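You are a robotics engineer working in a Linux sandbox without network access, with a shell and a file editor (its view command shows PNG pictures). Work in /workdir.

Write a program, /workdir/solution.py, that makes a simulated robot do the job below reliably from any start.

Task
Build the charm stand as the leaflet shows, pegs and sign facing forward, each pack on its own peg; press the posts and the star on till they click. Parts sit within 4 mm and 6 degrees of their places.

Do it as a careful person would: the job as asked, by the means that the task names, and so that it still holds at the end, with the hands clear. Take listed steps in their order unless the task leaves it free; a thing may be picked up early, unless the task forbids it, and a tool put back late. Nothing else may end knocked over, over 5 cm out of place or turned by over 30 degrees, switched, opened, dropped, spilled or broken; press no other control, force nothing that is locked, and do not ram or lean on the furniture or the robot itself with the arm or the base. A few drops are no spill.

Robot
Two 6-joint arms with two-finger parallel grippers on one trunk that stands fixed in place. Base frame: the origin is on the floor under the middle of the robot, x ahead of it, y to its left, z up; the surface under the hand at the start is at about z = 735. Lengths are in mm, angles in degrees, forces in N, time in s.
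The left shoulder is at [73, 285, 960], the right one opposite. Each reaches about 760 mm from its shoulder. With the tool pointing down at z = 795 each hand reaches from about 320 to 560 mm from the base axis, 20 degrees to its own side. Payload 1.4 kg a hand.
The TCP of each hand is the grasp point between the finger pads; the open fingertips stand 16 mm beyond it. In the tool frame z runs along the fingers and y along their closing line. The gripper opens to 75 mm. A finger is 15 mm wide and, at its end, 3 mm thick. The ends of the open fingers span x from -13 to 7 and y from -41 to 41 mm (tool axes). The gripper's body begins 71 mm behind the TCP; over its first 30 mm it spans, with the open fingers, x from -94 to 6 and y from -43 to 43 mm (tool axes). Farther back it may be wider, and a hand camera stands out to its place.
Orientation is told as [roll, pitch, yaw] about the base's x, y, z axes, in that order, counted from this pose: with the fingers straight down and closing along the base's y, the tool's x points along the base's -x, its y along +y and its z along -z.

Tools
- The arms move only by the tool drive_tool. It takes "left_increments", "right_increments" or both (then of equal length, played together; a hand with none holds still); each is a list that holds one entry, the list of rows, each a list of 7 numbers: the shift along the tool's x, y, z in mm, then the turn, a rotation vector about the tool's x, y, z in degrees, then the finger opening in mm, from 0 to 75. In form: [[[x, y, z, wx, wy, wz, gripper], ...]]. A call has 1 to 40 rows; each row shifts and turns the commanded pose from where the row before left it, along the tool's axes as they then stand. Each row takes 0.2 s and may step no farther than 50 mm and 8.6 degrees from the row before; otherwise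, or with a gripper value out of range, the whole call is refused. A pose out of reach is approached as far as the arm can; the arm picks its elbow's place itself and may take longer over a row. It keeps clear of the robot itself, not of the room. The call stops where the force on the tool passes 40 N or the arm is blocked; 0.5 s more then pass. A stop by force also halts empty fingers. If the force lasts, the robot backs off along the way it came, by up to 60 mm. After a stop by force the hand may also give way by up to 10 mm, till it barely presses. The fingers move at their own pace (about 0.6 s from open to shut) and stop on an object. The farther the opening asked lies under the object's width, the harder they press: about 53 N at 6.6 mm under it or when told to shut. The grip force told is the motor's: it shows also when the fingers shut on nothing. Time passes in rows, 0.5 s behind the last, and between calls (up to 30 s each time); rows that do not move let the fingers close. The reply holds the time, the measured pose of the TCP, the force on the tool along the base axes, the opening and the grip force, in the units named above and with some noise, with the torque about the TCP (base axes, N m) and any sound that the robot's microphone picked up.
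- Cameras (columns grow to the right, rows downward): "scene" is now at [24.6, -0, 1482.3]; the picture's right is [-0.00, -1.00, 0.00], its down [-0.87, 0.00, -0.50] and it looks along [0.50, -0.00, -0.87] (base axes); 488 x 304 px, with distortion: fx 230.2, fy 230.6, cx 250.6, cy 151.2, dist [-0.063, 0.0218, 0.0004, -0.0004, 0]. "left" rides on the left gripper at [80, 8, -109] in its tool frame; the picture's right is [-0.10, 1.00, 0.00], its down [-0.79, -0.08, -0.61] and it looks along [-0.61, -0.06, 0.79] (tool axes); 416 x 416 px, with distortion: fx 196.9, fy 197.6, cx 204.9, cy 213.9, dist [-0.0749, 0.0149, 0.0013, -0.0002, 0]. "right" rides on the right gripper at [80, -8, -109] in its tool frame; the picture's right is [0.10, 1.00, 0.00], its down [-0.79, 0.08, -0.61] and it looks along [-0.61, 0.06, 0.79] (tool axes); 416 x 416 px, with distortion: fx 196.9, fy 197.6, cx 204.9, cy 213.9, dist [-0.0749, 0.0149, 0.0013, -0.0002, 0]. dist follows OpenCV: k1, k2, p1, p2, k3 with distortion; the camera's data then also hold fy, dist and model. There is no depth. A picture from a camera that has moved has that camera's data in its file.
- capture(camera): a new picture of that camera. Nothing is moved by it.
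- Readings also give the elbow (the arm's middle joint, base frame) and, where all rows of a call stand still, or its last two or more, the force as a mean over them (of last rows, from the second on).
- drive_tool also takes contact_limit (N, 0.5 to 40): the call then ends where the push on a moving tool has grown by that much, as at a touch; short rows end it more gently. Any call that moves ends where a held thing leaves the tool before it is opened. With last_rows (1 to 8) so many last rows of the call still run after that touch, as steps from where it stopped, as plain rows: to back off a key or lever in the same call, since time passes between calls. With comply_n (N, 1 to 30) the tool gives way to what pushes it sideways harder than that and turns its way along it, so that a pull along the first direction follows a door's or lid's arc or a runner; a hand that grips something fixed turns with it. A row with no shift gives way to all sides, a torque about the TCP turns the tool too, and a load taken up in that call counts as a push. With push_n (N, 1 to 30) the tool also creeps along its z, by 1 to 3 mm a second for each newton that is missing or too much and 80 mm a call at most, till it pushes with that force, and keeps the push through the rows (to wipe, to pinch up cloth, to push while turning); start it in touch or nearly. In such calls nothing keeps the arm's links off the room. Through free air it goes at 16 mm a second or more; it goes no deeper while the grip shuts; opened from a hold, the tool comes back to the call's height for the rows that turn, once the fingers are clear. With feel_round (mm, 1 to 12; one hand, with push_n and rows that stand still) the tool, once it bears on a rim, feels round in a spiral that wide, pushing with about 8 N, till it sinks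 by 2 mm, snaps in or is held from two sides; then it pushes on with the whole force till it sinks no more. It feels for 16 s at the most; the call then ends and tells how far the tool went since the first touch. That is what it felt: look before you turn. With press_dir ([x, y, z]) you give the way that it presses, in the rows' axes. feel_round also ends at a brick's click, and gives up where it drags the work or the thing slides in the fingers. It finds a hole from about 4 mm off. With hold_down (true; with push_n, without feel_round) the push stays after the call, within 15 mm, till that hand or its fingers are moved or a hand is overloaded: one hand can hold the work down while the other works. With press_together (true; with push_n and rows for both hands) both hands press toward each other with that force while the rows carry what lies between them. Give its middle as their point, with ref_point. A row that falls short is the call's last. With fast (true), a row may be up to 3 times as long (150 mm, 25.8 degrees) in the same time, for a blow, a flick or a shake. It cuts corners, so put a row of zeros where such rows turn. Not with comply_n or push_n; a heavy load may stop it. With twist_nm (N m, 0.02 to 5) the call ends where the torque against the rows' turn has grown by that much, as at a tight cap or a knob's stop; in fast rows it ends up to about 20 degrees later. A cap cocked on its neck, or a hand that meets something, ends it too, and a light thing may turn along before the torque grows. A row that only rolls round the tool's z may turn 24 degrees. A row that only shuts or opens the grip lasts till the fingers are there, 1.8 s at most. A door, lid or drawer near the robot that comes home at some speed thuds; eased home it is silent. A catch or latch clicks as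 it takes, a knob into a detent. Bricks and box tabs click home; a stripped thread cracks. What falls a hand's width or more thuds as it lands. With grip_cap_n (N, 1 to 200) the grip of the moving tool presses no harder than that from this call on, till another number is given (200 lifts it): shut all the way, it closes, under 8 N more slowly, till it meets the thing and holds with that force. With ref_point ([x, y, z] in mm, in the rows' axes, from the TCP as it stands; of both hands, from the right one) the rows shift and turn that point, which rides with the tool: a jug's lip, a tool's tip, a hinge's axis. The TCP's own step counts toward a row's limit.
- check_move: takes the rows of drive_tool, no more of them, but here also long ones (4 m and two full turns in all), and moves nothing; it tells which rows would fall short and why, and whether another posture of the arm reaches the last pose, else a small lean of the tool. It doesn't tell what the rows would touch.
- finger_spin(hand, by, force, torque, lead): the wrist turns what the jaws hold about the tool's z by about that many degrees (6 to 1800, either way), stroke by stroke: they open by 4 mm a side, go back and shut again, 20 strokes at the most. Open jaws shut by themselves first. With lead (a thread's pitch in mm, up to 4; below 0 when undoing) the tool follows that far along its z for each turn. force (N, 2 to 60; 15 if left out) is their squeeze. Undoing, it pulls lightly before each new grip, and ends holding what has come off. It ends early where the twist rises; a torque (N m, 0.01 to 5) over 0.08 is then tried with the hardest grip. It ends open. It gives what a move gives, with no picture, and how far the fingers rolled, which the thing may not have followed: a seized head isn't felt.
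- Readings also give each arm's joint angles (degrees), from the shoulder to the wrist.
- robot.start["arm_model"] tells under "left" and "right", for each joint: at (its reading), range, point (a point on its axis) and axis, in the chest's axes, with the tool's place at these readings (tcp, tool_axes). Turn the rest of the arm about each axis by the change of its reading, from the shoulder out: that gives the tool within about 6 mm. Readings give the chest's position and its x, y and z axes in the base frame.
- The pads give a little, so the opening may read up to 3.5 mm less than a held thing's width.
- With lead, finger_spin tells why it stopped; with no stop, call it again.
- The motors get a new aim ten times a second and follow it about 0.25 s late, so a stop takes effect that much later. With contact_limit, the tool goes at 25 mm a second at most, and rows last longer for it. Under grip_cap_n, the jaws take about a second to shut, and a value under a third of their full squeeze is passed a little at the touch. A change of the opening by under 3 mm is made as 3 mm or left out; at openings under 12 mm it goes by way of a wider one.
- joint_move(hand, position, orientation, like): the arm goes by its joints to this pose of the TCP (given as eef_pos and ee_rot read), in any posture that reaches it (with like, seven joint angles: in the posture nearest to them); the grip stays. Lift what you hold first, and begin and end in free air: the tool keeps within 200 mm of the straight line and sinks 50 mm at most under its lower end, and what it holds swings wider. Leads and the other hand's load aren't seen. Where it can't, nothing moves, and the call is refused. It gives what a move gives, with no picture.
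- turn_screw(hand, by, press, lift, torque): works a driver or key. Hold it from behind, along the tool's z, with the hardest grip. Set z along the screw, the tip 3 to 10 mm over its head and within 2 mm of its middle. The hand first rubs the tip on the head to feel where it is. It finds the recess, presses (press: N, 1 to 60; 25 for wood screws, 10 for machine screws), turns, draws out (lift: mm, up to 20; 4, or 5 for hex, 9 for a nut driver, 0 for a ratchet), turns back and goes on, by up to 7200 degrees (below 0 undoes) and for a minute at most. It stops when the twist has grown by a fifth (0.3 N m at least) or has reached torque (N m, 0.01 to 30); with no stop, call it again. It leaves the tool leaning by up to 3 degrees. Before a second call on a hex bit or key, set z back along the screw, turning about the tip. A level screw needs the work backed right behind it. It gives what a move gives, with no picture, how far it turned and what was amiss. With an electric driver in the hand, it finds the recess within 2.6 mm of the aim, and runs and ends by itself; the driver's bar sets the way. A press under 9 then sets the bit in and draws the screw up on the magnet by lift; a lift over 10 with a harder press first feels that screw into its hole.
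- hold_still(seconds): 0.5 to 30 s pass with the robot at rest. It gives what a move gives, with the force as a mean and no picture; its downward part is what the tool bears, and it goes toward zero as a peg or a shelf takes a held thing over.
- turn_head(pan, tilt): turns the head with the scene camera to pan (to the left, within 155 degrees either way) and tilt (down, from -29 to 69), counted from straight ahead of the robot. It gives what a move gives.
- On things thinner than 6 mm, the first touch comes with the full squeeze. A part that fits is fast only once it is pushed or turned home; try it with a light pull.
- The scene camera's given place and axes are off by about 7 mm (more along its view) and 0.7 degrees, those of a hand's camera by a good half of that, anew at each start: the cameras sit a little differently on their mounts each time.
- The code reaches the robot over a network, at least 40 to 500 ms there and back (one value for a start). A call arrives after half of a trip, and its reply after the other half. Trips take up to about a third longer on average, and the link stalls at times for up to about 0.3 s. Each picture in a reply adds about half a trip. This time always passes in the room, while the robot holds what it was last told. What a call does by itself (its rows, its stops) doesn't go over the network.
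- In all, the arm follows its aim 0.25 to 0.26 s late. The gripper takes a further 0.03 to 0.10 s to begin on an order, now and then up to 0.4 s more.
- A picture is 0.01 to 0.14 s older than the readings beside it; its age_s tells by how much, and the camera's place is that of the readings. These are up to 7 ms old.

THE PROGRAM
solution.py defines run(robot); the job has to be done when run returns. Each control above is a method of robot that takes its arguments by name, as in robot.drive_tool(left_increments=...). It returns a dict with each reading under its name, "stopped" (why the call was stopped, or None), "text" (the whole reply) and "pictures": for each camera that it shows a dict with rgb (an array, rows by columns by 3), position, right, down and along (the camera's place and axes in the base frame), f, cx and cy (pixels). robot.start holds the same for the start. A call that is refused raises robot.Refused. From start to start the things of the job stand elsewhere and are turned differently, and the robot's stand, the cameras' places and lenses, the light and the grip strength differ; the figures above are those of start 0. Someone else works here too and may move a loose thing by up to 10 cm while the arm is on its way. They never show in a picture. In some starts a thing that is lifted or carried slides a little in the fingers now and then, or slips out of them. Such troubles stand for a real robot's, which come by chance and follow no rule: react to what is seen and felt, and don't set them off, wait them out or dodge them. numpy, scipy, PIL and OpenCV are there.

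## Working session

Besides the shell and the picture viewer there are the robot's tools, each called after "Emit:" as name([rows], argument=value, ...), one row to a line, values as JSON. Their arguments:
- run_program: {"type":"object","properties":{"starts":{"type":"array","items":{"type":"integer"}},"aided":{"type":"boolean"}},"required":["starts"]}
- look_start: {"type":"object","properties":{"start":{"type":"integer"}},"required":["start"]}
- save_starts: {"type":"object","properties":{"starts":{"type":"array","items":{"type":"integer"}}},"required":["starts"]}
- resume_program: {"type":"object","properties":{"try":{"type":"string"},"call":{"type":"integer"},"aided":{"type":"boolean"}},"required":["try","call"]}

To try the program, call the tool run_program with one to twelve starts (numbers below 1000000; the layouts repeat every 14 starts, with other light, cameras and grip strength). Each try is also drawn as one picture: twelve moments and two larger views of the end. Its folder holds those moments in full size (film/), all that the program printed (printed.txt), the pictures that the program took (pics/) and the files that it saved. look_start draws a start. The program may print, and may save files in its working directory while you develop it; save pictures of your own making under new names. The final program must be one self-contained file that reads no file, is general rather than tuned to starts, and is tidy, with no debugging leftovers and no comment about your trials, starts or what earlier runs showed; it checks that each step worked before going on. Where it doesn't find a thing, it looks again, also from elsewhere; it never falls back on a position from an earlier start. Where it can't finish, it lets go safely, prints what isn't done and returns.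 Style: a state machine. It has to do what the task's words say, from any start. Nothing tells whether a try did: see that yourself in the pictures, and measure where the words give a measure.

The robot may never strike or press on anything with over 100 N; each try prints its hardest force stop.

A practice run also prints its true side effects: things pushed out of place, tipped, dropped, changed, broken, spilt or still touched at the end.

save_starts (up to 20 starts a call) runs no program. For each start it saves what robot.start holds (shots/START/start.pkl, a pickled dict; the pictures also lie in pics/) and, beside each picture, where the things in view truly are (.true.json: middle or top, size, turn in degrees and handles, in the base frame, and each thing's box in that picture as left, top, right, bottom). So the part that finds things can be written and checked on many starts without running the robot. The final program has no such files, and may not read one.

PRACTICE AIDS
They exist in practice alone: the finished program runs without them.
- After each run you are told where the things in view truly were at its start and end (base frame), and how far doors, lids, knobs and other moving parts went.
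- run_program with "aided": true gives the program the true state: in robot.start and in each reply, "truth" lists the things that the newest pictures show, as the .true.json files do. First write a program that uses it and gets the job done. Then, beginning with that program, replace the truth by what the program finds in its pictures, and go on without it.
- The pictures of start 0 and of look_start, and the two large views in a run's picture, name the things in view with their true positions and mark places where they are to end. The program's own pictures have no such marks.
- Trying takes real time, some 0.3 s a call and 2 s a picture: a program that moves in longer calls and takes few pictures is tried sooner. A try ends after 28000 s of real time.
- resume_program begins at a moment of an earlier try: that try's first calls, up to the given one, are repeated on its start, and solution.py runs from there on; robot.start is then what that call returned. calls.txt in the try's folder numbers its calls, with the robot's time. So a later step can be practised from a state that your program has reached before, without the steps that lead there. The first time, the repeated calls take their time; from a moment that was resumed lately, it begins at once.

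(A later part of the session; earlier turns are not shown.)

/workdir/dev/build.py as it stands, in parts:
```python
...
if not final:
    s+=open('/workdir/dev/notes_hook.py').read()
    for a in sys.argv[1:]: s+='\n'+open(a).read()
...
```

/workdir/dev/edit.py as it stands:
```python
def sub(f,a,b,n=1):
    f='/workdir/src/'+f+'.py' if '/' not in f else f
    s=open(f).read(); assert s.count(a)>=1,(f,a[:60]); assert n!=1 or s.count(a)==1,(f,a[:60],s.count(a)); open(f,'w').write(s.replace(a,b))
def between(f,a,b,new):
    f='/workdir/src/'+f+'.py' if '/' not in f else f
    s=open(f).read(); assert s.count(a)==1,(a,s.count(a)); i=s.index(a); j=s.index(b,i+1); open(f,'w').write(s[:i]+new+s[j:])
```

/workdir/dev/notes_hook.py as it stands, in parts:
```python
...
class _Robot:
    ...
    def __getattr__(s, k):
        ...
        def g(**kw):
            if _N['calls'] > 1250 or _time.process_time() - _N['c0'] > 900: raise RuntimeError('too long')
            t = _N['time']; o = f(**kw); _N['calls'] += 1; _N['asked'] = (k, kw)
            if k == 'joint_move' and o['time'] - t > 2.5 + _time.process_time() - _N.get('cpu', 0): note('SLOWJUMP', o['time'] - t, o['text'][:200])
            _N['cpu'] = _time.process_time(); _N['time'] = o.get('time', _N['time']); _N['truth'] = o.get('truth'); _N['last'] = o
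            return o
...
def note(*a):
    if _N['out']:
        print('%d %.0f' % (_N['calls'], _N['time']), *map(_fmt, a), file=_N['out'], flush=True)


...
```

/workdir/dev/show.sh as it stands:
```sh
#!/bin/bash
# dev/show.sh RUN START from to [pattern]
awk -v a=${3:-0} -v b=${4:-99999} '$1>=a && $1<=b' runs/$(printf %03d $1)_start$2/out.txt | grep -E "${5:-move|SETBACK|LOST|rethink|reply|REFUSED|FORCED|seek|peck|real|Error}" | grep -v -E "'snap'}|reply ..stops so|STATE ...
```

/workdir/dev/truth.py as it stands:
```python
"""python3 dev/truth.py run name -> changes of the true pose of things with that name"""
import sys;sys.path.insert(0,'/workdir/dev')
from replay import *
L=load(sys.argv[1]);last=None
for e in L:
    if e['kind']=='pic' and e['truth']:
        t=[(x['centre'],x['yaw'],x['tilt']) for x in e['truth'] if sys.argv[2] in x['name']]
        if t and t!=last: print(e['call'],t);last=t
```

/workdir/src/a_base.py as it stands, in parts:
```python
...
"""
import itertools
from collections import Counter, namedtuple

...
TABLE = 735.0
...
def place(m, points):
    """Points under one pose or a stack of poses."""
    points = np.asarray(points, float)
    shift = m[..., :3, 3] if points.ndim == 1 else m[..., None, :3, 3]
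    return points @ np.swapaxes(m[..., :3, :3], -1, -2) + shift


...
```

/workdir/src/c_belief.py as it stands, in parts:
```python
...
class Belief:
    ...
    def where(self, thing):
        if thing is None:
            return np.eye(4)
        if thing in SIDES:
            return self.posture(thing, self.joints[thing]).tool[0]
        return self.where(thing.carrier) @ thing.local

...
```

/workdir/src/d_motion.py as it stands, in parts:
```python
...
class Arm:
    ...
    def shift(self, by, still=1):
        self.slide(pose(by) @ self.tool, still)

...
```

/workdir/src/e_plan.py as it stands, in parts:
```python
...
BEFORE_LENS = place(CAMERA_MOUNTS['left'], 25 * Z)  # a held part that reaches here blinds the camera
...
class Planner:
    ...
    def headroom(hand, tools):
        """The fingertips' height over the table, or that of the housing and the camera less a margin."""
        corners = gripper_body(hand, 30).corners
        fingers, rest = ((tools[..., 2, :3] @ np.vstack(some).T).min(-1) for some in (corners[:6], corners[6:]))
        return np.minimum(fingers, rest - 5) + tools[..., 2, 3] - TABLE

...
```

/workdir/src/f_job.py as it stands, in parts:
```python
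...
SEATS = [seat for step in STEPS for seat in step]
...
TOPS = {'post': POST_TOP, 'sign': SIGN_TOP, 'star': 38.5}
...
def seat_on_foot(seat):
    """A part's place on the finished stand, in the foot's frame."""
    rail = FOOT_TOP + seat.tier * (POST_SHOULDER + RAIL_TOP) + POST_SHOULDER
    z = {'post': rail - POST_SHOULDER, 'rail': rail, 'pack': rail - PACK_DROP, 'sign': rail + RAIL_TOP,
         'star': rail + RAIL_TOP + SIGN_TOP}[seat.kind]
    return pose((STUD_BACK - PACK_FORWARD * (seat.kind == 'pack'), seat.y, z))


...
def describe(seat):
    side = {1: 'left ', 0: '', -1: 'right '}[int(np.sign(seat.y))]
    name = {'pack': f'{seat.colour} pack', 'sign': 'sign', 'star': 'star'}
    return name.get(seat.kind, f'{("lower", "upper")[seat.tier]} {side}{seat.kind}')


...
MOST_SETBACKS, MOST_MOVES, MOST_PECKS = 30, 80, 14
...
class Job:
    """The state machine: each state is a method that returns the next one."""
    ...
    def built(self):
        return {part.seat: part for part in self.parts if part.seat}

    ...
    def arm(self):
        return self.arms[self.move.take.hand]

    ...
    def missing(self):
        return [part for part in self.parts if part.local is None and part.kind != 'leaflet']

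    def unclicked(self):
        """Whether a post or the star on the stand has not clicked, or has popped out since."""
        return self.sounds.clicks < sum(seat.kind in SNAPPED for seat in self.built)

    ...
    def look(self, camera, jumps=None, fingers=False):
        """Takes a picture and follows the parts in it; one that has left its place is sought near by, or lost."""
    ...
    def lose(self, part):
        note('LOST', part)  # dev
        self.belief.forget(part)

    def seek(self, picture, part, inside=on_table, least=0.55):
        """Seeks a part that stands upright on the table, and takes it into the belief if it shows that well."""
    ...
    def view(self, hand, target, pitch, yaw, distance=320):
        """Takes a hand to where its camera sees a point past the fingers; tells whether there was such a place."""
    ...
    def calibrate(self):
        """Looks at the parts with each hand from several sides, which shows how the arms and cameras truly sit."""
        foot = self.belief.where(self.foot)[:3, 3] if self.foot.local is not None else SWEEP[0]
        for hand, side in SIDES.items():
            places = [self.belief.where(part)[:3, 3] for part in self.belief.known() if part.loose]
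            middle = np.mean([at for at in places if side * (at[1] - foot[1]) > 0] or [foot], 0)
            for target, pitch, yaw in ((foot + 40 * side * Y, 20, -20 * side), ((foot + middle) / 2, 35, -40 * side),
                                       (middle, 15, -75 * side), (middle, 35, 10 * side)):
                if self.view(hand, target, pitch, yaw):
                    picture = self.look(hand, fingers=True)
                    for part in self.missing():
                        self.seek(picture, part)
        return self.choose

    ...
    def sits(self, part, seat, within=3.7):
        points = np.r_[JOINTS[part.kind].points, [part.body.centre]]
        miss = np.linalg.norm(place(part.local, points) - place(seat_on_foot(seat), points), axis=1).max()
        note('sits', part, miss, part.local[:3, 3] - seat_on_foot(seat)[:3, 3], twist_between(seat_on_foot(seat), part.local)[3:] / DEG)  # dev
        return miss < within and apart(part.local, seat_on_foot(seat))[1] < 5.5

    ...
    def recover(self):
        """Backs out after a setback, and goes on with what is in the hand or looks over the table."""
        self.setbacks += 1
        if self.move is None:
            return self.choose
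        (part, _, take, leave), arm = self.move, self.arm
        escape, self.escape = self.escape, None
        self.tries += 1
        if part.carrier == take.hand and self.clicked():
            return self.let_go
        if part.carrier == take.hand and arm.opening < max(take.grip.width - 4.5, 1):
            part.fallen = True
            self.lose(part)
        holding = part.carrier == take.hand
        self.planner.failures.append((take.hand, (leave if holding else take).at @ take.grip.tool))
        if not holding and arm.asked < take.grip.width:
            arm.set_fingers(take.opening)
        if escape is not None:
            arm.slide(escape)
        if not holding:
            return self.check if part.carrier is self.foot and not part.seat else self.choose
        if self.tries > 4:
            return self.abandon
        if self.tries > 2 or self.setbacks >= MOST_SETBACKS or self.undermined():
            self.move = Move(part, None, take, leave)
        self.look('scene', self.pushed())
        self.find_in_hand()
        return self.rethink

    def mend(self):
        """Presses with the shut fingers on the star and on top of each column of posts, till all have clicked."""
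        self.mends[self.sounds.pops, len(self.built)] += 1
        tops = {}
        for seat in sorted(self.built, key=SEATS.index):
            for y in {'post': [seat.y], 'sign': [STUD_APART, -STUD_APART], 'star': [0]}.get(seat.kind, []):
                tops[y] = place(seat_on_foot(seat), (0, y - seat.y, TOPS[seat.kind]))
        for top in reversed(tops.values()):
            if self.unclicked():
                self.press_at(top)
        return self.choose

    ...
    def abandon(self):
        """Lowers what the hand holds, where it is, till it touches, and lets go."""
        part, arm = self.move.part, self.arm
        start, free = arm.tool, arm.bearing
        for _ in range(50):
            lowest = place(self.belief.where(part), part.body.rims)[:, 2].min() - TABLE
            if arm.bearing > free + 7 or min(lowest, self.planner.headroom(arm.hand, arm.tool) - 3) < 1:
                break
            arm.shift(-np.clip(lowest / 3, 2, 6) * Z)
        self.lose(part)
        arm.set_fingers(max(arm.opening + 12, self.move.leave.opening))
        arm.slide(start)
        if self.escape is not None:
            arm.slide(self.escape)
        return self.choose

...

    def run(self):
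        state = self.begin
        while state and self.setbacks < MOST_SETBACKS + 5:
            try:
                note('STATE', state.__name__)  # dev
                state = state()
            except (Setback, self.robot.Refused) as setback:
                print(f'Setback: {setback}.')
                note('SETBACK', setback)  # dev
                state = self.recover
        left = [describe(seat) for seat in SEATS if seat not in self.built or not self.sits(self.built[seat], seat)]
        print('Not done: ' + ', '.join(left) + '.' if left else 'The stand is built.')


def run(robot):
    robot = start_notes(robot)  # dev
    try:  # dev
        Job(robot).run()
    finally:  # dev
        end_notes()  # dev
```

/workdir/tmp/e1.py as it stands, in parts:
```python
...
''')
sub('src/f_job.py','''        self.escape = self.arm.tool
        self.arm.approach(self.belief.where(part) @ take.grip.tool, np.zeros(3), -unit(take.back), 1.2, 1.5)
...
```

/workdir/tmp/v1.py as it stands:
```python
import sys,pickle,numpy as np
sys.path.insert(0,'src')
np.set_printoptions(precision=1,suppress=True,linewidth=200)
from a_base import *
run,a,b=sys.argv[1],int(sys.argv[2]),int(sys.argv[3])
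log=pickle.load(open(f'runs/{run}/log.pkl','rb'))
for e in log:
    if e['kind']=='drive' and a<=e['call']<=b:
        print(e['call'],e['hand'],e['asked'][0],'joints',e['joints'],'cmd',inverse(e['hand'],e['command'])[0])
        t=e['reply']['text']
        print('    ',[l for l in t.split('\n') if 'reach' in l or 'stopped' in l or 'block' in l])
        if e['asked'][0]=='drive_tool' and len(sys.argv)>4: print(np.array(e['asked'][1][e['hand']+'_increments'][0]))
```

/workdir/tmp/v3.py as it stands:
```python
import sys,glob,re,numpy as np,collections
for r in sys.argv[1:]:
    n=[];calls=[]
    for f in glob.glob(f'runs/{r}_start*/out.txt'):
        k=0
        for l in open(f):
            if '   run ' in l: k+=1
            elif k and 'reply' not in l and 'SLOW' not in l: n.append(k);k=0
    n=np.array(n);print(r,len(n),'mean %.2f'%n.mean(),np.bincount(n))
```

```bash
cd /workdir; cat > tmp/e4.py <<'E'
import sys; sys.path.insert(0,'dev')
from edit import *
sub('src/f_job.py','''                tops[y] = place(seat_on_foot(seat), (0, y - seat.y, TOPS[seat.kind]))
''','''                tops.pop(y, None)  # the column that was built on last comes first
                tops[y] = place(seat_on_foot(seat), (0, y - seat.y, TOPS[seat.kind]))
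''')
sub('src/f_job.py','''        for _ in range(50):
            lowest = place(self.belief.where(part), part.body.rims)[:, 2].min() - TABLE
            if arm.bearing > free + 7 or min(lowest, self.planner.headroom(arm.hand, arm.tool) - 3) < 1:
                break
            arm.shift(-np.clip(lowest / 3, 2, 6) * Z)
        self.lose(part)
''','''        with contextlib.suppress(Setback):  # a stop means that it goes no lower
            for _ in range(50):
                lowest = place(self.belief.where(part), part.body.rims)[:, 2].min() - TABLE
                if arm.bearing > free + 7 or min(lowest, self.planner.headroom(arm.hand, arm.tool) - 3) < 1:
                    break
                arm.shift(-np.clip(lowest / 3, 2, 6) * Z)
        self.lose(part)
''')
sub('src/a_base.py','import itertools\n','import contextlib\nimport itertools\n')
sub('src/f_job.py','''        if self.tries > 4:
            return self.abandon
''','''        if self.tries > 4 or self.setbacks > MOST_SETBACKS + 4:
            return self.abandon
''')
between('src/f_job.py','    def run(self):\n','def run(robot):','''    def undone(self):
        seats = [seat for seat in SEATS if seat not in self.built or not self.sits(self.built[seat], seat)]
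        return [describe(seat) for seat in seats] + ['the click of a post or the star'] * self.unclicked()

    def run(self):
        state = self.begin
        while state and self.setbacks < MOST_SETBACKS + 12:
            try:
                note('STATE', state.__name__)  # dev
                state = state()
            except Exception as trouble:  # whatever went wrong, the hand has to back out and end empty
                print(f'Setback in {state.__name__}: {trouble}.')
                note('SETBACK', trouble if isinstance(trouble, Setback) else 'BUG ' + _tb.format_exc())  # dev
                state = self.recover
        print(f'Not done: {", ".join(self.undone())}.' if self.undone() else 'The stand is built.')


''')
sub('dev/notes_hook.py',"raise RuntimeError('too long')","raise SystemExit('too long')")
E
python3 tmp/e4.py; tail -32 src/f_job.py; cat dev/edit.py
```

```text
            if not self.sits(part, seat) and part.kind == 'pack':
                part.seat = None
        return self.finish if len(self.built) == len(SEATS) else self.choose

    def finish(self):
        self.move = None
        for hand in SIDES:
            self.park(hand)

    def undone(self):
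        seats = [seat for seat in SEATS if seat not in self.built or not self.sits(self.built[seat], seat)]
        return [describe(seat) for seat in seats] + ['the click of a post or the star'] * self.unclicked()

    def run(self):
        state = self.begin
        while state and self.setbacks < MOST_SETBACKS + 12:
            try:
                note('STATE', state.__name__)  # dev
                state = state()
            except Exception as trouble:  # whatever went wrong, the hand has to back out and end empty
                print(f'Setback in {state.__name__}: {trouble}.')
                note('SETBACK', trouble if isinstance(trouble, Setback) else 'BUG ' + _tb.format_exc())  # dev
                state = self.recover
        print(f'Not done: {", ".join(self.undone())}.' if self.undone() else 'The stand is built.')


def run(robot):
    robot = start_notes(robot)  # dev
    try:  # dev
        Job(robot).run()
    finally:  # dev
        end_notes()  # dev
def sub(f,a,b,n=1):
    f='/workdir/src/'+f+'.py' if '/' not in f else f
    s=open(f).read(); assert s.count(a)>=1,(f,a[:60]); assert n!=1 or s.count(a)==1,(f,a[:60],s.count(a)); open(f,'w').write(s.replace(a,b))
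def between(f,a,b,new):
    f='/workdir/src/'+f+'.py' if '/' not in f else f
    s=open(f).read(); assert s.count(a)==1,(a,s.count(a)); i=s.index(a); j=s.index(b,i+1); open(f,'w').write(s[:i]+new+s[j:])
```

```bash
cd /workdir; cat > tmp/e5.py <<'E'
import sys; sys.path.insert(0,'dev')
from edit import *
sub('src/f_job.py','''                if self.view(hand, target, pitch, yaw):
                    picture = self.look(hand, fingers=True)
                    for part in self.missing():
                        self.seek(picture, part)
''','''                with contextlib.suppress(Setback):  # the other views will do
                    if self.view(hand, target, pitch, yaw):
                        picture = self.look(hand, fingers=True)
                        for part in self.missing():
                            self.seek(picture, part)
''')
E
python3 tmp/e5.py; cp -r src tmp/src_038; python3 dev/build.py final; python3 dev/lint.py; python3 dev/build.py; python3 -c "import solution"
```

```text
2636 lines
once ['__getitem__', '__str__']
undefined {'contextlib', 'trouble'}
unused clearings {'index'}
unused tugs {'index'}
2636 lines; long: Counter()
[]
2747 lines
```

Emit:
run_program(starts=[151,152,154,155,156,157,158,159,160,161,162,163], aided=true)

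```text
start 151: the program ran to its end; ended at 1090 s after 589 calls; force stops 0; side effects: none; picture: runs/038_start151/film.png
truly, at the start (base frame, mm): peg rail middle [292.0, 172.0, 742.0], turned -121.0 degrees; red bear pack middle [558.0, -319.0, 768.0], turned -71.0 degrees; yellow bear pack middle [327.0, -241.0, 768.0], turned -64.0 degrees; blue bear pack middle [445.0, -502.0, 768.0], turned -128.0 degrees; peg rail middle [483.0, 249.0, 742.0], turned -104.0 degrees; pink heart pack middle [271.0, -263.0, 768.0], turned -76.0 degrees; purple heart pack middle [597.0, -293.0, 768.0], turned -90.0 degrees; green heart pack middle [274.0, -360.0, 768.0], turned -63.0 degrees; header sign middle [578.0, 135.0, 757.0], turned -88.0 degrees; square post middle [520.0, -181.0, 782.0], turned -67.0 degrees; square post middle [574.0, -375.0, 782.0], turned -124.0 degrees; square post middle [536.0, -435.0, 782.0], turned -95.0 degrees; square post middle [569.0, -532.0, 782.0], turned -55.0 degrees; star topper middle [527.0, -119.0, 754.0], turned -105.0 degrees; stand foot middle [433.0, -100.0, 751.0], turned -90.0 degrees
truly, at the end (base frame, mm): peg rail middle [434.0, -100.0, 826.0], turned -90.0 degrees; red bear pack middle [424.0, -34.0, 802.0], turned -90.0 degrees; yellow bear pack middle [424.0, -100.0, 802.0], turned -90.0 degrees; blue bear pack middle [426.0, -166.0, 802.0], turned -90.0 degrees; peg rail middle [434.0, -100.0, 906.0], turned -90.0 degrees; pink heart pack middle [425.0, -34.0, 882.0], turned -90.0 degrees; purple heart pack middle [423.0, -100.0, 882.0], turned -90.0 degrees; green heart pack middle [426.0, -166.0, 882.0], turned -90.0 degrees; header sign middle [455.0, -100.0, 935.0], turned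 -90.0 degrees; square post middle [455.0, -212.0, 800.0], turned -90.0 degrees; square post middle [455.0, 12.0, 880.0], turned -90.0 degrees; square post middle [455.0, 12.0, 800.0], turned 90.0 degrees; square post middle [455.0, -212.0, 880.0], turned 90.0 degrees; star topper middle [455.0, -100.0, 969.0], turned -89.0 degrees
The stand is built.

start 152: the program ran to its end; ended at 1088 s after 603 calls; force stops 0; side effects: none; picture: runs/038_start152/film.png
truly, at the start (base frame, mm): peg rail middle [397.0, 228.0, 742.0], turned -85.0 degrees; red bear pack middle [455.0, -310.0, 768.0], turned -69.0 degrees; yellow bear pack middle [333.0, -213.0, 768.0], turned -55.0 degrees; peg rail middle [526.0, 213.0, 742.0], turned -89.0 degrees; pink heart pack middle [311.0, -352.0, 768.0], turned -58.0 degrees; purple heart pack middle [469.0, -412.0, 768.0], turned -83.0 degrees; green heart pack middle [299.0, -480.0, 768.0], turned -74.0 degrees; header sign middle [654.0, 190.0, 757.0], turned -60.0 degrees; square post middle [541.0, -244.0, 782.0], turned -98.0 degrees; square post middle [552.0, -291.0, 782.0], turned -112.0 degrees; square post middle [550.0, -403.0, 782.0], turned -120.0 degrees; square post middle [621.0, -462.0, 782.0], turned -95.0 degrees; star topper middle [557.0, -85.0, 754.0], turned -104.0 degrees; stand foot middle [433.0, -100.0, 751.0], turned -90.0 degrees
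truly, at the end (base frame, mm): peg rail middle [434.0, -100.0, 826.0], turned -90.0 degrees; red bear pack middle [426.0, -34.0, 802.0], turned -90.0 degrees; yellow bear pack middle [424.0, -100.0, 802.0], turned -90.0 degrees; blue bear pack middle [424.0, -166.0, 802.0], turned -90.0 degrees; peg rail middle [434.0, -100.0, 906.0], turned -90.0 degrees; pink heart pack middle [425.0, -34.0, 882.0], turned -90.0 degrees; purple heart pack middle [423.0, -100.0, 882.0], turned -89.0 degrees; green heart pack middle [425.0, -166.0, 882.0], turned -90.0 degrees; header sign middle [455.0, -100.0, 935.0], turned -90.0 degrees; square post middle [455.0, -212.0, 880.0], turned 0.0 degrees; square post middle [455.0, 12.0, 880.0], turned -91.0 degrees; square post middle [455.0, 12.0, 800.0], turned -90.0 degrees; square post middle [455.0, -212.0, 800.0], turned -1.0 degrees; star topper middle [455.0, -100.0, 969.0], turned -89.0 degrees
The stand is built.

start 154: the program ran to its end; ended at 1284 s after 756 calls; force stops 0; side effects: none; picture: runs/038_start154/film.png
truly, at the start (base frame, mm): peg rail middle [325.0, 214.0, 742.0], turned -68.0 degrees; red bear pack middle [459.0, -271.0, 768.0], turned -91.0 degrees; yellow bear pack middle [305.0, -247.0, 768.0], turned -98.0 degrees; blue bear pack middle [512.0, -401.0, 768.0], turned -89.0 degrees; peg rail middle [497.0, 219.0, 742.0], turned -83.0 degrees; pink heart pack middle [346.0, -306.0, 768.0], turned -122.0 degrees; purple heart pack middle [409.0, -320.0, 768.0], turned -82.0 degrees; green heart pack middle [283.0, -402.0, 768.0], turned -86.0 degrees; header sign middle [626.0, 154.0, 757.0], turned -98.0 degrees; square post middle [616.0, -239.0, 782.0],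 turned -112.0 degrees; square post middle [550.0, -289.0, 782.0], turned -54.0 degrees; square post middle [683.0, -296.0, 782.0], turned -125.0 degrees; square post middle [593.0, -505.0, 782.0], turned -97.0 degrees; star topper middle [552.0, -218.0, 754.0], turned -63.0 degrees; stand foot middle [433.0, -100.0, 751.0], turned -90.0 degrees
truly, at the end (base frame, mm): peg rail middle [425.0, -102.0, 826.0], turned -94.0 degrees; red bear pack middle [420.0, -36.0, 802.0], turned -94.0 degrees; yellow bear pack middle [415.0, -101.0, 802.0], turned -94.0 degrees; blue bear pack middle [411.0, -167.0, 802.0], turned -94.0 degrees; peg rail middle [425.0, -102.0, 906.0], turned -94.0 degrees; pink heart pack middle [420.0, -36.0, 882.0], turned -93.0 degrees; purple heart pack middle [415.0, -102.0, 882.0], turned -94.0 degrees; green heart pack middle [411.0, -168.0, 882.0], turned -93.0 degrees; header sign middle [446.0, -103.0, 935.0], turned -94.0 degrees; square post middle [454.0, 8.0, 880.0], turned -95.0 degrees; square post middle [454.0, 8.0, 800.0], turned 86.0 degrees; square post middle [438.0, -215.0, 880.0], turned -6.0 degrees; square post middle [438.0, -215.0, 800.0], turned -5.0 degrees; star topper middle [446.0, -103.0, 969.0], turned -94.0 degrees
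Setback in carry: the right arm was stopped: stopped in row 20 (right hand): the arm was blocked; the commanded pose is now the measured one.
The stand is built.

start 155: the program ran to its end; ended at 1328 s after 650 calls; force stops 0; side effects: none; picture: runs/038_start155/film.png
truly, at the start (base frame, mm): peg rail middle [298.0, 200.0, 742.0], turned -70.0 degrees; red bear pack middle [477.0, -322.0, 768.0], turned -108.0 degrees; yellow bear pack middle [279.0, -225.0, 768.0], turned -86.0 degrees; blue bear pack middle [564.0, -437.0, 768.0], turned -73.0 degrees; peg rail middle [518.0, 190.0, 742.0], turned -90.0 degrees; pink heart pack middle [302.0, -309.0, 768.0], turned -85.0 degrees; purple heart pack middle [418.0, -377.0, 768.0], turned -85.0 degrees; green heart pack middle [384.0, -507.0, 768.0], turned -103.0 degrees; header sign middle [585.0, 72.0, 757.0], turned -88.0 degrees; square post middle [579.0, -284.0, 782.0], turned -107.0 degrees; square post middle [514.0, -253.0, 782.0], turned -82.0 degrees; square post middle [611.0, -435.0, 782.0], turned -105.0 degrees; square post middle [598.0, -385.0, 782.0], turned -72.0 degrees; star topper middle [589.0, -233.0, 754.0], turned -76.0 degrees; stand foot middle [433.0, -100.0, 751.0], turned -90.0 degrees
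truly, at the end (base frame, mm): peg rail middle [434.0, -100.0, 826.0], turned -90.0 degrees; red bear pack middle [425.0, -34.0, 802.0], turned -90.0 degrees; yellow bear pack middle [424.0, -100.0, 802.0], turned -90.0 degrees; blue bear pack middle [424.0, -166.0, 802.0], turned -90.0 degrees; peg rail middle [434.0, -101.0, 906.0], turned -90.0 degrees; pink heart pack middle [425.0, -35.0, 882.0], turned -90.0 degrees; purple heart pack middle [423.0, -101.0, 882.0], turned -90.0 degrees; green heart pack middle [424.0, -167.0, 882.0], turned -89.0 degrees; header sign middle [455.0, -100.0, 935.0], turned -90.0 degrees; square post middle [455.0, -212.0, 880.0], turned -90.0 degrees; square post middle [455.0, 12.0, 800.0], turned 89.0 degrees; square post middle [455.0, 12.0, 880.0], turned 0.0 degrees; square post middle [455.0, -212.0, 800.0], turned 90.0 degrees; star topper middle [455.0, -100.0, 969.0], turned -90.0 degrees
Setback in carry: the left arm was stopped: stopped in row 5 (left hand): the held thing left the tool; the commanded pose is now the measured one.
Setback in fit_on: something on the stand has come loose.
Setback in carry: the right arm was stopped: stopped in row 11 (right hand): the held thing left the tool; the commanded pose is now the measured one.
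The stand is built.

start 156: the program ran to its end; ended at 1134 s after 616 calls; force stops 0; side effects: none; picture: runs/038_start156/film.png
truly, at the start (base frame, mm): peg rail middle [352.0, 306.0, 742.0], turned -106.0 degrees; red bear pack middle [497.0, -172.0, 768.0], turned -92.0 degrees; yellow bear pack middle [319.0, -210.0, 768.0], turned -96.0 degrees; blue bear pack middle [578.0, -352.0, 768.0], turned -125.0 degrees; peg rail middle [497.0, 296.0, 742.0], turned -93.0 degrees; pink heart pack middle [460.0, -192.0, 768.0], turned -92.0 degrees; purple heart pack middle [353.0, -316.0, 768.0], turned -103.0 degrees; green heart pack middle [500.0, -246.0, 768.0], turned -87.0 degrees; header sign middle [577.0, 267.0, 757.0], turned -84.0 degrees; square post middle [509.0, -109.0, 782.0], turned -90.0 degrees; square post middle [440.0, -307.0, 782.0], turned -86.0 degrees; square post middle [551.0, -278.0, 782.0], turned -83.0 degrees; square post middle [618.0, -271.0, 782.0], turned -80.0 degrees; star topper middle [547.0, -156.0, 754.0], turned -115.0 degrees; stand foot middle [433.0, 0.0, 751.0], turned -90.0 degrees; leaflet middle [738.0, -1.0, 868.0], turned -86.0 degrees
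truly, at the end (base frame, mm): peg rail middle [435.0, 0.0, 906.0], turned -90.0 degrees; red bear pack middle [425.0, 66.0, 802.0], turned -90.0 degrees; yellow bear pack middle [424.0, 0.0, 802.0], turned -90.0 degrees; blue bear pack middle [424.0, -66.0, 802.0], turned -90.0 degrees; peg rail middle [434.0, 0.0, 826.0], turned -90.0 degrees; pink heart pack middle [425.0, 66.0, 882.0], turned -90.0 degrees; purple heart pack middle [423.0, 0.0, 882.0], turned -89.0 degrees; green heart pack middle [426.0, -66.0, 882.0], turned -89.0 degrees; header sign middle [455.0, 1.0, 935.0], turned -90.0 degrees; square post middle [455.0, -112.0, 800.0], turned 0.0 degrees; square post middle [455.0, 112.0, 800.0], turned 89.0 degrees; square post middle [455.0, 112.0, 880.0], turned 0.0 degrees; square post middle [455.0, -112.0, 880.0], turned 0.0 degrees; star topper middle [455.0, 1.0, 969.0], turned -90.0 degrees; paint middle [268.0, -799.0, 762.0], turned -90.0 degrees
The stand is built.

start 157: the program ran to its end; ended at 1022 s after 591 calls; force stops 0; side effects: none; picture: runs/038_start157/film.png
truly, at the start (base frame, mm): peg rail middle [300.0, 262.0, 742.0], turned -103.0 degrees; red bear pack middle [605.0, -186.0, 768.0], turned -84.0 degrees; yellow bear pack middle [308.0, -211.0, 768.0], turned -82.0 degrees; blue bear pack middle [535.0, -348.0, 768.0], turned -79.0 degrees; peg rail middle [449.0, 282.0, 742.0], turned -98.0 degrees; pink heart pack middle [337.0, -290.0, 768.0], turned -118.0 degrees; purple heart pack middle [445.0, -304.0, 768.0], turned -89.0 degrees; green heart pack middle [396.0, -332.0, 768.0], turned -86.0 degrees; header sign middle [605.0, 211.0, 757.0], turned -84.0 degrees; square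 post middle [534.0, -197.0, 782.0], turned -93.0 degrees; square post middle [576.0, -275.0, 782.0], turned -101.0 degrees; square post middle [578.0, -330.0, 782.0], turned -108.0 degrees; square post middle [572.0, -404.0, 782.0], turned -92.0 degrees; star topper middle [595.0, -5.0, 754.0], turned -66.0 degrees; stand foot middle [433.0, 0.0, 751.0], turned -90.0 degrees; paint middle [268.0, -799.0, 762.0], turned -90.0 degrees
truly, at the end (base frame, mm): peg rail middle [434.0, 0.0, 826.0], turned -90.0 degrees; red bear pack middle [424.0, 66.0, 802.0], turned -90.0 degrees; yellow bear pack middle [425.0, 0.0, 802.0], turned -90.0 degrees; blue bear pack middle [427.0, -66.0, 802.0], turned -90.0 degrees; peg rail middle [435.0, 0.0, 906.0], turned -90.0 degrees; pink heart pack middle [425.0, 66.0, 882.0], turned -90.0 degrees; purple heart pack middle [424.0, 0.0, 882.0], turned -90.0 degrees; green heart pack middle [424.0, -66.0, 882.0], turned -90.0 degrees; header sign middle [455.0, 0.0, 935.0], turned -90.0 degrees; square post middle [455.0, -112.0, 800.0], turned 0.0 degrees; square post middle [455.0, 112.0, 800.0], turned 0.0 degrees; square post middle [455.0, -112.0, 880.0], turned 0.0 degrees; square post middle [455.0, 112.0, 880.0], turned 0.0 degrees; star topper middle [455.0, 0.0, 969.0], turned -89.0 degrees; paint middle [268.0, -799.0, 762.0], turned -90.0 degrees
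The stand is built.

start 158: the program crashed; ended at 1605 s after 648 calls; force stops 0; side effects: none; picture: runs/038_start158/film.png
truly, at the start (base frame, mm): peg rail middle [397.0, 342.0, 742.0], turned -96.0 degrees; red bear pack middle [582.0, -201.0, 768.0], turned -92.0 degrees; yellow bear pack middle [474.0, -176.0, 768.0], turned -93.0 degrees; blue bear pack middle [544.0, -383.0, 768.0], turned -87.0 degrees; peg rail middle [507.0, 328.0, 742.0], turned -96.0 degrees; pink heart pack middle [282.0, -240.0, 768.0], turned -105.0 degrees; purple heart pack middle [384.0, -199.0, 768.0], turned -71.0 degrees; green heart pack middle [335.0, -311.0, 768.0], turned -52.0 degrees; header sign middle [595.0, 239.0, 757.0], turned -93.0 degrees; square post middle [607.0, -154.0, 782.0], turned -90.0 degrees; square post middle [540.0, -191.0, 782.0], turned -84.0 degrees; square post middle [438.0, -298.0, 782.0], turned -125.0 degrees; square post middle [563.0, -288.0, 782.0], turned -98.0 degrees; star topper middle [580.0, -4.0, 754.0], turned -115.0 degrees; stand foot middle [433.0, 0.0, 751.0], turned -90.0 degrees
truly, at the end (base frame, mm): peg rail middle [434.0, 0.0, 906.0], turned -90.0 degrees; red bear pack middle [423.0, 66.0, 802.0], turned -90.0 degrees; yellow bear pack middle [425.0, 0.0, 802.0], turned -90.0 degrees; blue bear pack middle [426.0, -66.0, 802.0], turned -90.0 degrees; peg rail middle [434.0, 0.0, 826.0], turned -90.0 degrees; pink heart pack middle [426.0, 66.0, 881.0], turned -89.0 degrees; purple heart pack middle [425.0, 0.0, 881.0], turned -90.0 degrees; green heart pack middle [425.0, -66.0, 881.0], turned -91.0 degrees; header sign middle [627.0, 229.0, 745.0], turned -101.0 degrees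; square post middle [455.0, -112.0, 880.0], turned 0.0 degrees; square post middle [455.0, -112.0, 800.0], turned 0.0 degrees; square post middle [455.0, 112.0, 800.0], turned 0.0 degrees; square post middle [455.0, 112.0, 880.0], turned 0.0 degrees; star topper middle [592.0, -45.0, 754.0], turned -131.0 degrees; paint middle [268.0, -799.0, 762.0], turned -90.0 degrees
Setback in carry: the left arm was stopped: stopped in row 6 (left hand): the held thing left the tool; the commanded pose is now the measured one.
Setback in grasp: the fingers missed the sign.
There seems to be no way to go on with the sign; looking again.
Setback in grasp: the fingers missed the sign.
There seems to be no way to go on with the sign; looking again.
There seems to be no way to go on with the sign; looking again.
There seems to be no way to go on with the sign; looking again.
There seems to be no way to go on with the sign; looking again.
There seems to be no way to go on with the sign; looking again.
too long

start 159: the program ran to its end; ended at 1018 s after 630 calls; force stops 0; side effects: none; picture: runs/038_start159/film.png
truly, at the start (base frame, mm): peg rail middle [366.0, 259.0, 742.0], turned -119.0 degrees; red bear pack middle [488.0, -265.0, 768.0], turned -110.0 degrees; yellow bear pack middle [336.0, -195.0, 768.0], turned -75.0 degrees; blue bear pack middle [570.0, -293.0, 768.0], turned -118.0 degrees; peg rail middle [546.0, 230.0, 742.0], turned -93.0 degrees; pink heart pack middle [374.0, -336.0, 768.0], turned -129.0 degrees; purple heart pack middle [530.0, -379.0, 768.0], turned -86.0 degrees; green heart pack middle [443.0, -392.0, 768.0], turned -84.0 degrees; header sign middle [644.0, 207.0, 757.0], turned -93.0 degrees; square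 post middle [710.0, -192.0, 782.0], turned -102.0 degrees; square post middle [621.0, -282.0, 782.0], turned -52.0 degrees; square post middle [731.0, -277.0, 782.0], turned -99.0 degrees; square post middle [577.0, -401.0, 782.0], turned -63.0 degrees; star topper middle [583.0, -190.0, 754.0], turned -108.0 degrees; stand foot middle [483.0, -50.0, 751.0], turned -90.0 degrees; paint middle [318.0, -849.0, 762.0], turned -90.0 degrees
truly, at the end (base frame, mm): peg rail middle [484.0, -51.0, 826.0], turned -90.0 degrees; red bear pack middle [474.0, 15.0, 802.0], turned -90.0 degrees; yellow bear pack middle [474.0, -51.0, 802.0], turned -90.0 degrees; blue bear pack middle [475.0, -117.0, 802.0], turned -90.0 degrees; peg rail middle [484.0, -50.0, 906.0], turned -90.0 degrees; pink heart pack middle [474.0, 16.0, 882.0], turned -90.0 degrees; purple heart pack middle [474.0, -50.0, 882.0], turned -90.0 degrees; green heart pack middle [473.0, -116.0, 882.0], turned -90.0 degrees; header sign middle [505.0, -50.0, 935.0], turned -90.0 degrees; square post middle [505.0, 62.0, 880.0], turned 0.0 degrees; square post middle [505.0, -162.0, 800.0], turned 0.0 degrees; square post middle [505.0, -162.0, 880.0], turned 0.0 degrees; square post middle [505.0, 62.0, 800.0], turned -90.0 degrees; star topper middle [505.0, -50.0, 969.0], turned -91.0 degrees; paint middle [318.0, -849.0, 762.0], turned -90.0 degrees
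The stand is built.

start 160: the program ran to its end; ended at 978 s after 555 calls; force stops 0; side effects: none; picture: runs/038_start160/film.png
truly, at the start (base frame, mm): peg rail middle [286.0, 187.0, 742.0], turned -79.0 degrees; red bear pack middle [554.0, -218.0, 768.0], turned -77.0 degrees; yellow bear pack middle [519.0, -138.0, 768.0], turned -93.0 degrees; blue bear pack middle [477.0, -408.0, 768.0], turned -51.0 degrees; peg rail middle [399.0, 323.0, 742.0], turned -91.0 degrees; pink heart pack middle [414.0, -243.0, 768.0], turned -100.0 degrees; purple heart pack middle [354.0, -214.0, 768.0], turned -89.0 degrees; green heart pack middle [536.0, -316.0, 768.0], turned -120.0 degrees; header sign middle [593.0, 216.0, 757.0], turned -85.0 degrees; square post middle [671.0, -57.0, 782.0], turned -54.0 degrees; square post middle [619.0, -237.0, 782.0], turned -60.0 degrees; square post middle [679.0, -227.0, 782.0], turned -61.0 degrees; square post middle [651.0, -305.0, 782.0], turned -70.0 degrees; star topper middle [605.0, -64.0, 754.0], turned -98.0 degrees; stand foot middle [433.0, 0.0, 751.0], turned -90.0 degrees
truly, at the end (base frame, mm): peg rail middle [434.0, 0.0, 826.0], turned -90.0 degrees; red bear pack middle [423.0, 66.0, 802.0], turned -90.0 degrees; yellow bear pack middle [425.0, 0.0, 802.0], turned -90.0 degrees; blue bear pack middle [423.0, -66.0, 802.0], turned -90.0 degrees; peg rail middle [435.0, 0.0, 906.0], turned -90.0 degrees; pink heart pack middle [423.0, 66.0, 882.0], turned -90.0 degrees; purple heart pack middle [424.0, 0.0, 882.0], turned -91.0 degrees; green heart pack middle [424.0, -66.0, 882.0], turned -90.0 degrees; header sign middle [455.0, 0.0, 935.0], turned -90.0 degrees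; square post middle [455.0, 112.0, 880.0], turned -90.0 degrees; square post middle [455.0, -112.0, 800.0], turned -1.0 degrees; square post middle [455.0, -112.0, 880.0], turned 0.0 degrees; square post middle [455.0, 112.0, 800.0], turned 0.0 degrees; star topper middle [455.0, 0.0, 969.0], turned -90.0 degrees; paint middle [268.0, -799.0, 762.0], turned -90.0 degrees; tray middle [403.0, -834.0, 749.0], turned -90.0 degrees
The stand is built.

start 161: the program ran to its end; ended at 1336 s after 752 calls; force stops 0; side effects: none; picture: runs/038_start161/film.png
truly, at the start (base frame, mm): peg rail middle [418.0, 388.0, 742.0], turned -119.0 degrees; red bear pack middle [553.0, -122.0, 768.0], turned -94.0 degrees; yellow bear pack middle [490.0, -139.0, 768.0], turned -106.0 degrees; blue bear pack middle [492.0, -317.0, 768.0], turned -86.0 degrees; peg rail middle [556.0, 366.0, 742.0], turned -90.0 degrees; pink heart pack middle [401.0, -237.0, 768.0], turned -50.0 degrees; purple heart pack middle [508.0, -212.0, 768.0], turned -85.0 degrees; green heart pack middle [563.0, -203.0, 768.0], turned -61.0 degrees; header sign middle [673.0, 298.0, 757.0], turned -114.0 degrees; square post middle [624.0, -106.0, 782.0], turned -80.0 degrees; square post middle [562.0, -63.0, 782.0], turned -96.0 degrees; square post middle [621.0, -278.0, 782.0], turned -97.0 degrees; square post middle [547.0, -374.0, 782.0], turned -101.0 degrees; star topper middle [608.0, 64.0, 754.0], turned -65.0 degrees; stand foot middle [483.0, 50.0, 751.0], turned -90.0 degrees
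truly, at the end (base frame, mm): peg rail middle [484.0, 50.0, 906.0], turned -90.0 degrees; red bear pack middle [474.0, 116.0, 802.0], turned -90.0 degrees; yellow bear pack middle [475.0, 50.0, 802.0], turned -90.0 degrees; blue bear pack middle [473.0, -16.0, 802.0], turned -90.0 degrees; peg rail middle [484.0, 50.0, 826.0], turned -90.0 degrees; pink heart pack middle [475.0, 116.0, 882.0], turned -90.0 degrees; purple heart pack middle [474.0, 50.0, 882.0], turned -90.0 degrees; green heart pack middle [474.0, -16.0, 882.0], turned -89.0 degrees; header sign middle [505.0, 50.0, 935.0], turned -90.0 degrees; square post middle [505.0, -62.0, 880.0], turned -1.0 degrees; square post middle [505.0, 162.0, 800.0], turned -179.0 degrees; square post middle [505.0, 162.0, 880.0], turned 0.0 degrees; square post middle [505.0, -62.0, 800.0], turned -1.0 degrees; star topper middle [505.0, 50.0, 969.0], turned -90.0 degrees; paint middle [318.0, -749.0, 762.0], turned -90.0 degrees; dauber middle [318.0, -829.0, 763.0], turned -90.0 degrees
The stand is built.

start 162: the program ran to its end; ended at 1269 s after 732 calls; force stops 0; side effects: none; picture: runs/038_start162/film.png
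truly, at the start (base frame, mm): peg rail middle [348.0, 183.0, 742.0], turned -91.0 degrees; red bear pack middle [558.0, -249.0, 768.0], turned -61.0 degrees; yellow bear pack middle [383.0, -212.0, 768.0], turned -105.0 degrees; blue bear pack middle [512.0, -410.0, 768.0], turned -95.0 degrees; peg rail middle [520.0, 265.0, 742.0], turned -76.0 degrees; pink heart pack middle [415.0, -271.0, 768.0], turned -84.0 degrees; purple heart pack middle [501.0, -247.0, 768.0], turned -78.0 degrees; green heart pack middle [378.0, -431.0, 768.0], turned -130.0 degrees; header sign middle [634.0, 203.0, 757.0], turned -95.0 degrees; square post middle [615.0, -238.0, 782.0], turned -99.0 degrees; square post middle [621.0, -288.0, 782.0], turned -91.0 degrees; square post middle [605.0, -385.0, 782.0], turned -96.0 degrees; square post middle [484.0, -300.0, 782.0], turned -93.0 degrees; star topper middle [599.0, -158.0, 754.0], turned -101.0 degrees; stand foot middle [483.0, -50.0, 751.0], turned -90.0 degrees
truly, at the end (base frame, mm): peg rail middle [485.0, -50.0, 826.0], turned -90.0 degrees; red bear pack middle [474.0, 16.0, 802.0], turned -90.0 degrees; yellow bear pack middle [475.0, -50.0, 802.0], turned -90.0 degrees; blue bear pack middle [475.0, -116.0, 802.0], turned -90.0 degrees; peg rail middle [484.0, -50.0, 906.0], turned -90.0 degrees; pink heart pack middle [475.0, 16.0, 882.0], turned -90.0 degrees; purple heart pack middle [473.0, -50.0, 882.0], turned -90.0 degrees; green heart pack middle [474.0, -116.0, 882.0], turned -90.0 degrees; header sign middle [505.0, -50.0, 935.0], turned -90.0 degrees; square post middle [505.0, 62.0, 880.0], turned -90.0 degrees; square post middle [505.0, -162.0, 880.0], turned 0.0 degrees; square post middle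 [505.0, 62.0, 800.0], turned -90.0 degrees; square post middle [505.0, -162.0, 800.0], turned 90.0 degrees; star topper middle [505.0, -50.0, 969.0], turned -90.0 degrees; paint middle [318.0, -849.0, 762.0], turned -90.0 degrees
Setback in grasp: the fingers missed the sign.
The stand is built.

start 163: the program ran to its end; ended at 1390 s after 695 calls; force stops 0; side effects: none; picture: runs/038_start163/film.png
truly, at the start (base frame, mm): peg rail middle [352.0, 286.0, 742.0], turned -125.0 degrees; red bear pack middle [452.0, -218.0, 768.0], turned -67.0 degrees; yellow bear pack middle [368.0, -225.0, 768.0], turned -125.0 degrees; blue bear pack middle [562.0, -392.0, 768.0], turned -75.0 degrees; peg rail middle [531.0, 295.0, 742.0], turned -95.0 degrees; pink heart pack middle [412.0, -298.0, 768.0], turned -61.0 degrees; purple heart pack middle [567.0, -275.0, 768.0], turned -124.0 degrees; green heart pack middle [517.0, -345.0, 768.0], turned -82.0 degrees; header sign middle [620.0, 282.0, 757.0], turned -94.0 degrees; square post middle [543.0, -148.0, 782.0], turned -76.0 degrees; square post middle [515.0, -199.0, 782.0], turned -87.0 degrees; square post middle [638.0, -214.0, 782.0], turned -71.0 degrees; square post middle [635.0, -288.0, 782.0], turned -102.0 degrees; star topper middle [598.0, -97.0, 754.0], turned -101.0 degrees; stand foot middle [433.0, 0.0, 751.0], turned -90.0 degrees
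truly, at the end (base frame, mm): peg rail middle [435.0, 0.0, 906.0], turned -90.0 degrees; red bear pack middle [424.0, 66.0, 802.0], turned -90.0 degrees; yellow bear pack middle [424.0, 0.0, 802.0], turned -90.0 degrees; blue bear pack middle [424.0, -66.0, 802.0], turned -90.0 degrees; peg rail middle [434.0, 0.0, 826.0], turned -90.0 degrees; pink heart pack middle [423.0, 66.0, 882.0], turned 90.0 degrees; purple heart pack middle [425.0, 0.0, 882.0], turned -90.0 degrees; green heart pack middle [425.0, -66.0, 882.0], turned 90.0 degrees; header sign middle [455.0, 0.0, 935.0], turned -90.0 degrees; square post middle [455.0, -112.0, 800.0], turned 89.0 degrees; square post middle [455.0, 112.0, 800.0], turned -91.0 degrees; square post middle [455.0, -112.0, 880.0], turned 0.0 degrees; square post middle [455.0, 112.0, 880.0], turned 0.0 degrees; star topper middle [455.0, 0.0, 969.0], turned -90.0 degrees; paint middle [268.0, -799.0, 762.0], turned -90.0 degrees
Setback in carry: the right arm was stopped: stopped in row 6 (right hand): the held thing left the tool; the commanded pose is now the measured one.
Setback in carry: the right arm was stopped: stopped in row 9 (right hand): the held thing left the tool; the commanded pose is now the measured one.
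Setback in carry: the right arm was stopped: stopped in row 24 (right hand): the held thing left the tool; the commanded pose is now the measured one.
The stand is built.
```

```bash
cd /workdir
grep -n "BUG\|SETBACK" runs/038_start154/out.txt | cut -c1-200; python3 tmp/v3.py 038; python3 dev/truth.py 38:154 foot | head
```

```text
436:380 674 SETBACK the right arm was stopped: stopped in row 20 (right hand): the arm was blocked; the commanded pose is now the measured one
038 616 mean 3.84 [  0   0  49 279 138  80  35  23   8   1   0   1   1   1]
8 [([433.0, -100.0, 751.0], -90.0, 0)]
381 [([424.0, -102.0, 751.0], -94.0, 0)]
```

```bash
cd /workdir; W=190 dev/show.sh 38 154 360 392 "move|pic|SETB|reply|rethink|closed|jump|STATE"; python3 tmp/v1.py 038_start154 378 380; python3 dev/replay.py 38:154 "[376,381,382]" 1.3 3 "(0,0,416,300)"
```

```text
360 pic R *post:91/100/100
360 STATE grasp
378 closed 20.60
379 STATE carry
380 reply {'stopped': 'stopped in row 20 (R hand): the arm was blocked; '}
380 SETBACK the R arm was stopped: stopped in row 20 (R hand): the arm was blocked; 
380 STATE recover
381 jump foot [-9.1 -1.7 -0 ] [0 -0 -4.1] 0.64 0.85
381 jump purple pack [-8.7 3.6 0 ] [-0 0 30.7] 0.43 0.71
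381 pic scene *foot:85/94/92 post:14/3/45!
382 jump post [25.2 0.6 0.8] [-0.3 -8.9 0.8] 0.40 0.86
382 pic R *foot:27/55/67! sign:4/0/100! rail:34/10/69! rail:22/54/81! red:2/0/32! yell:1/0/49! blue:0/0/78! *post:85/100/89 post:23/1/35! star:9/0/58!
382 rethink post post1@-112 <R w22 at[443 -221 901] p39 y84 c1.2>
382 STATE carry
384 pic R *foot:83/100/89 *post:82/100/89
386 jump star [-3.9 1.9 -0 ] [0 0 -0.8] 0.48 0.89
386 pic R *foot:88/99/68 *post:69/100/90
386 STATE fit_on
378 right drive_tool joints [  5.8  84.2  17.   42.4 119.3  30.9] cmd [  5.7  85.2  17.3  45.5 118.4  30.6]
     []
379 right drive_tool joints [  5.8  80.7  20.4  46.6 118.9  30.9] cmd [  5.7  80.9  19.4  47.7 118.4  30.6]
     []
380 right drive_tool joints [  3.5  43.8  60.9  62.1  81.5 -27.6] cmd [  3.3  43.7  60.9  62.1  81.  -28.1]
     ['stopped in row 20 (right hand): the arm was blocked; the commanded pose is now the measured one']
```

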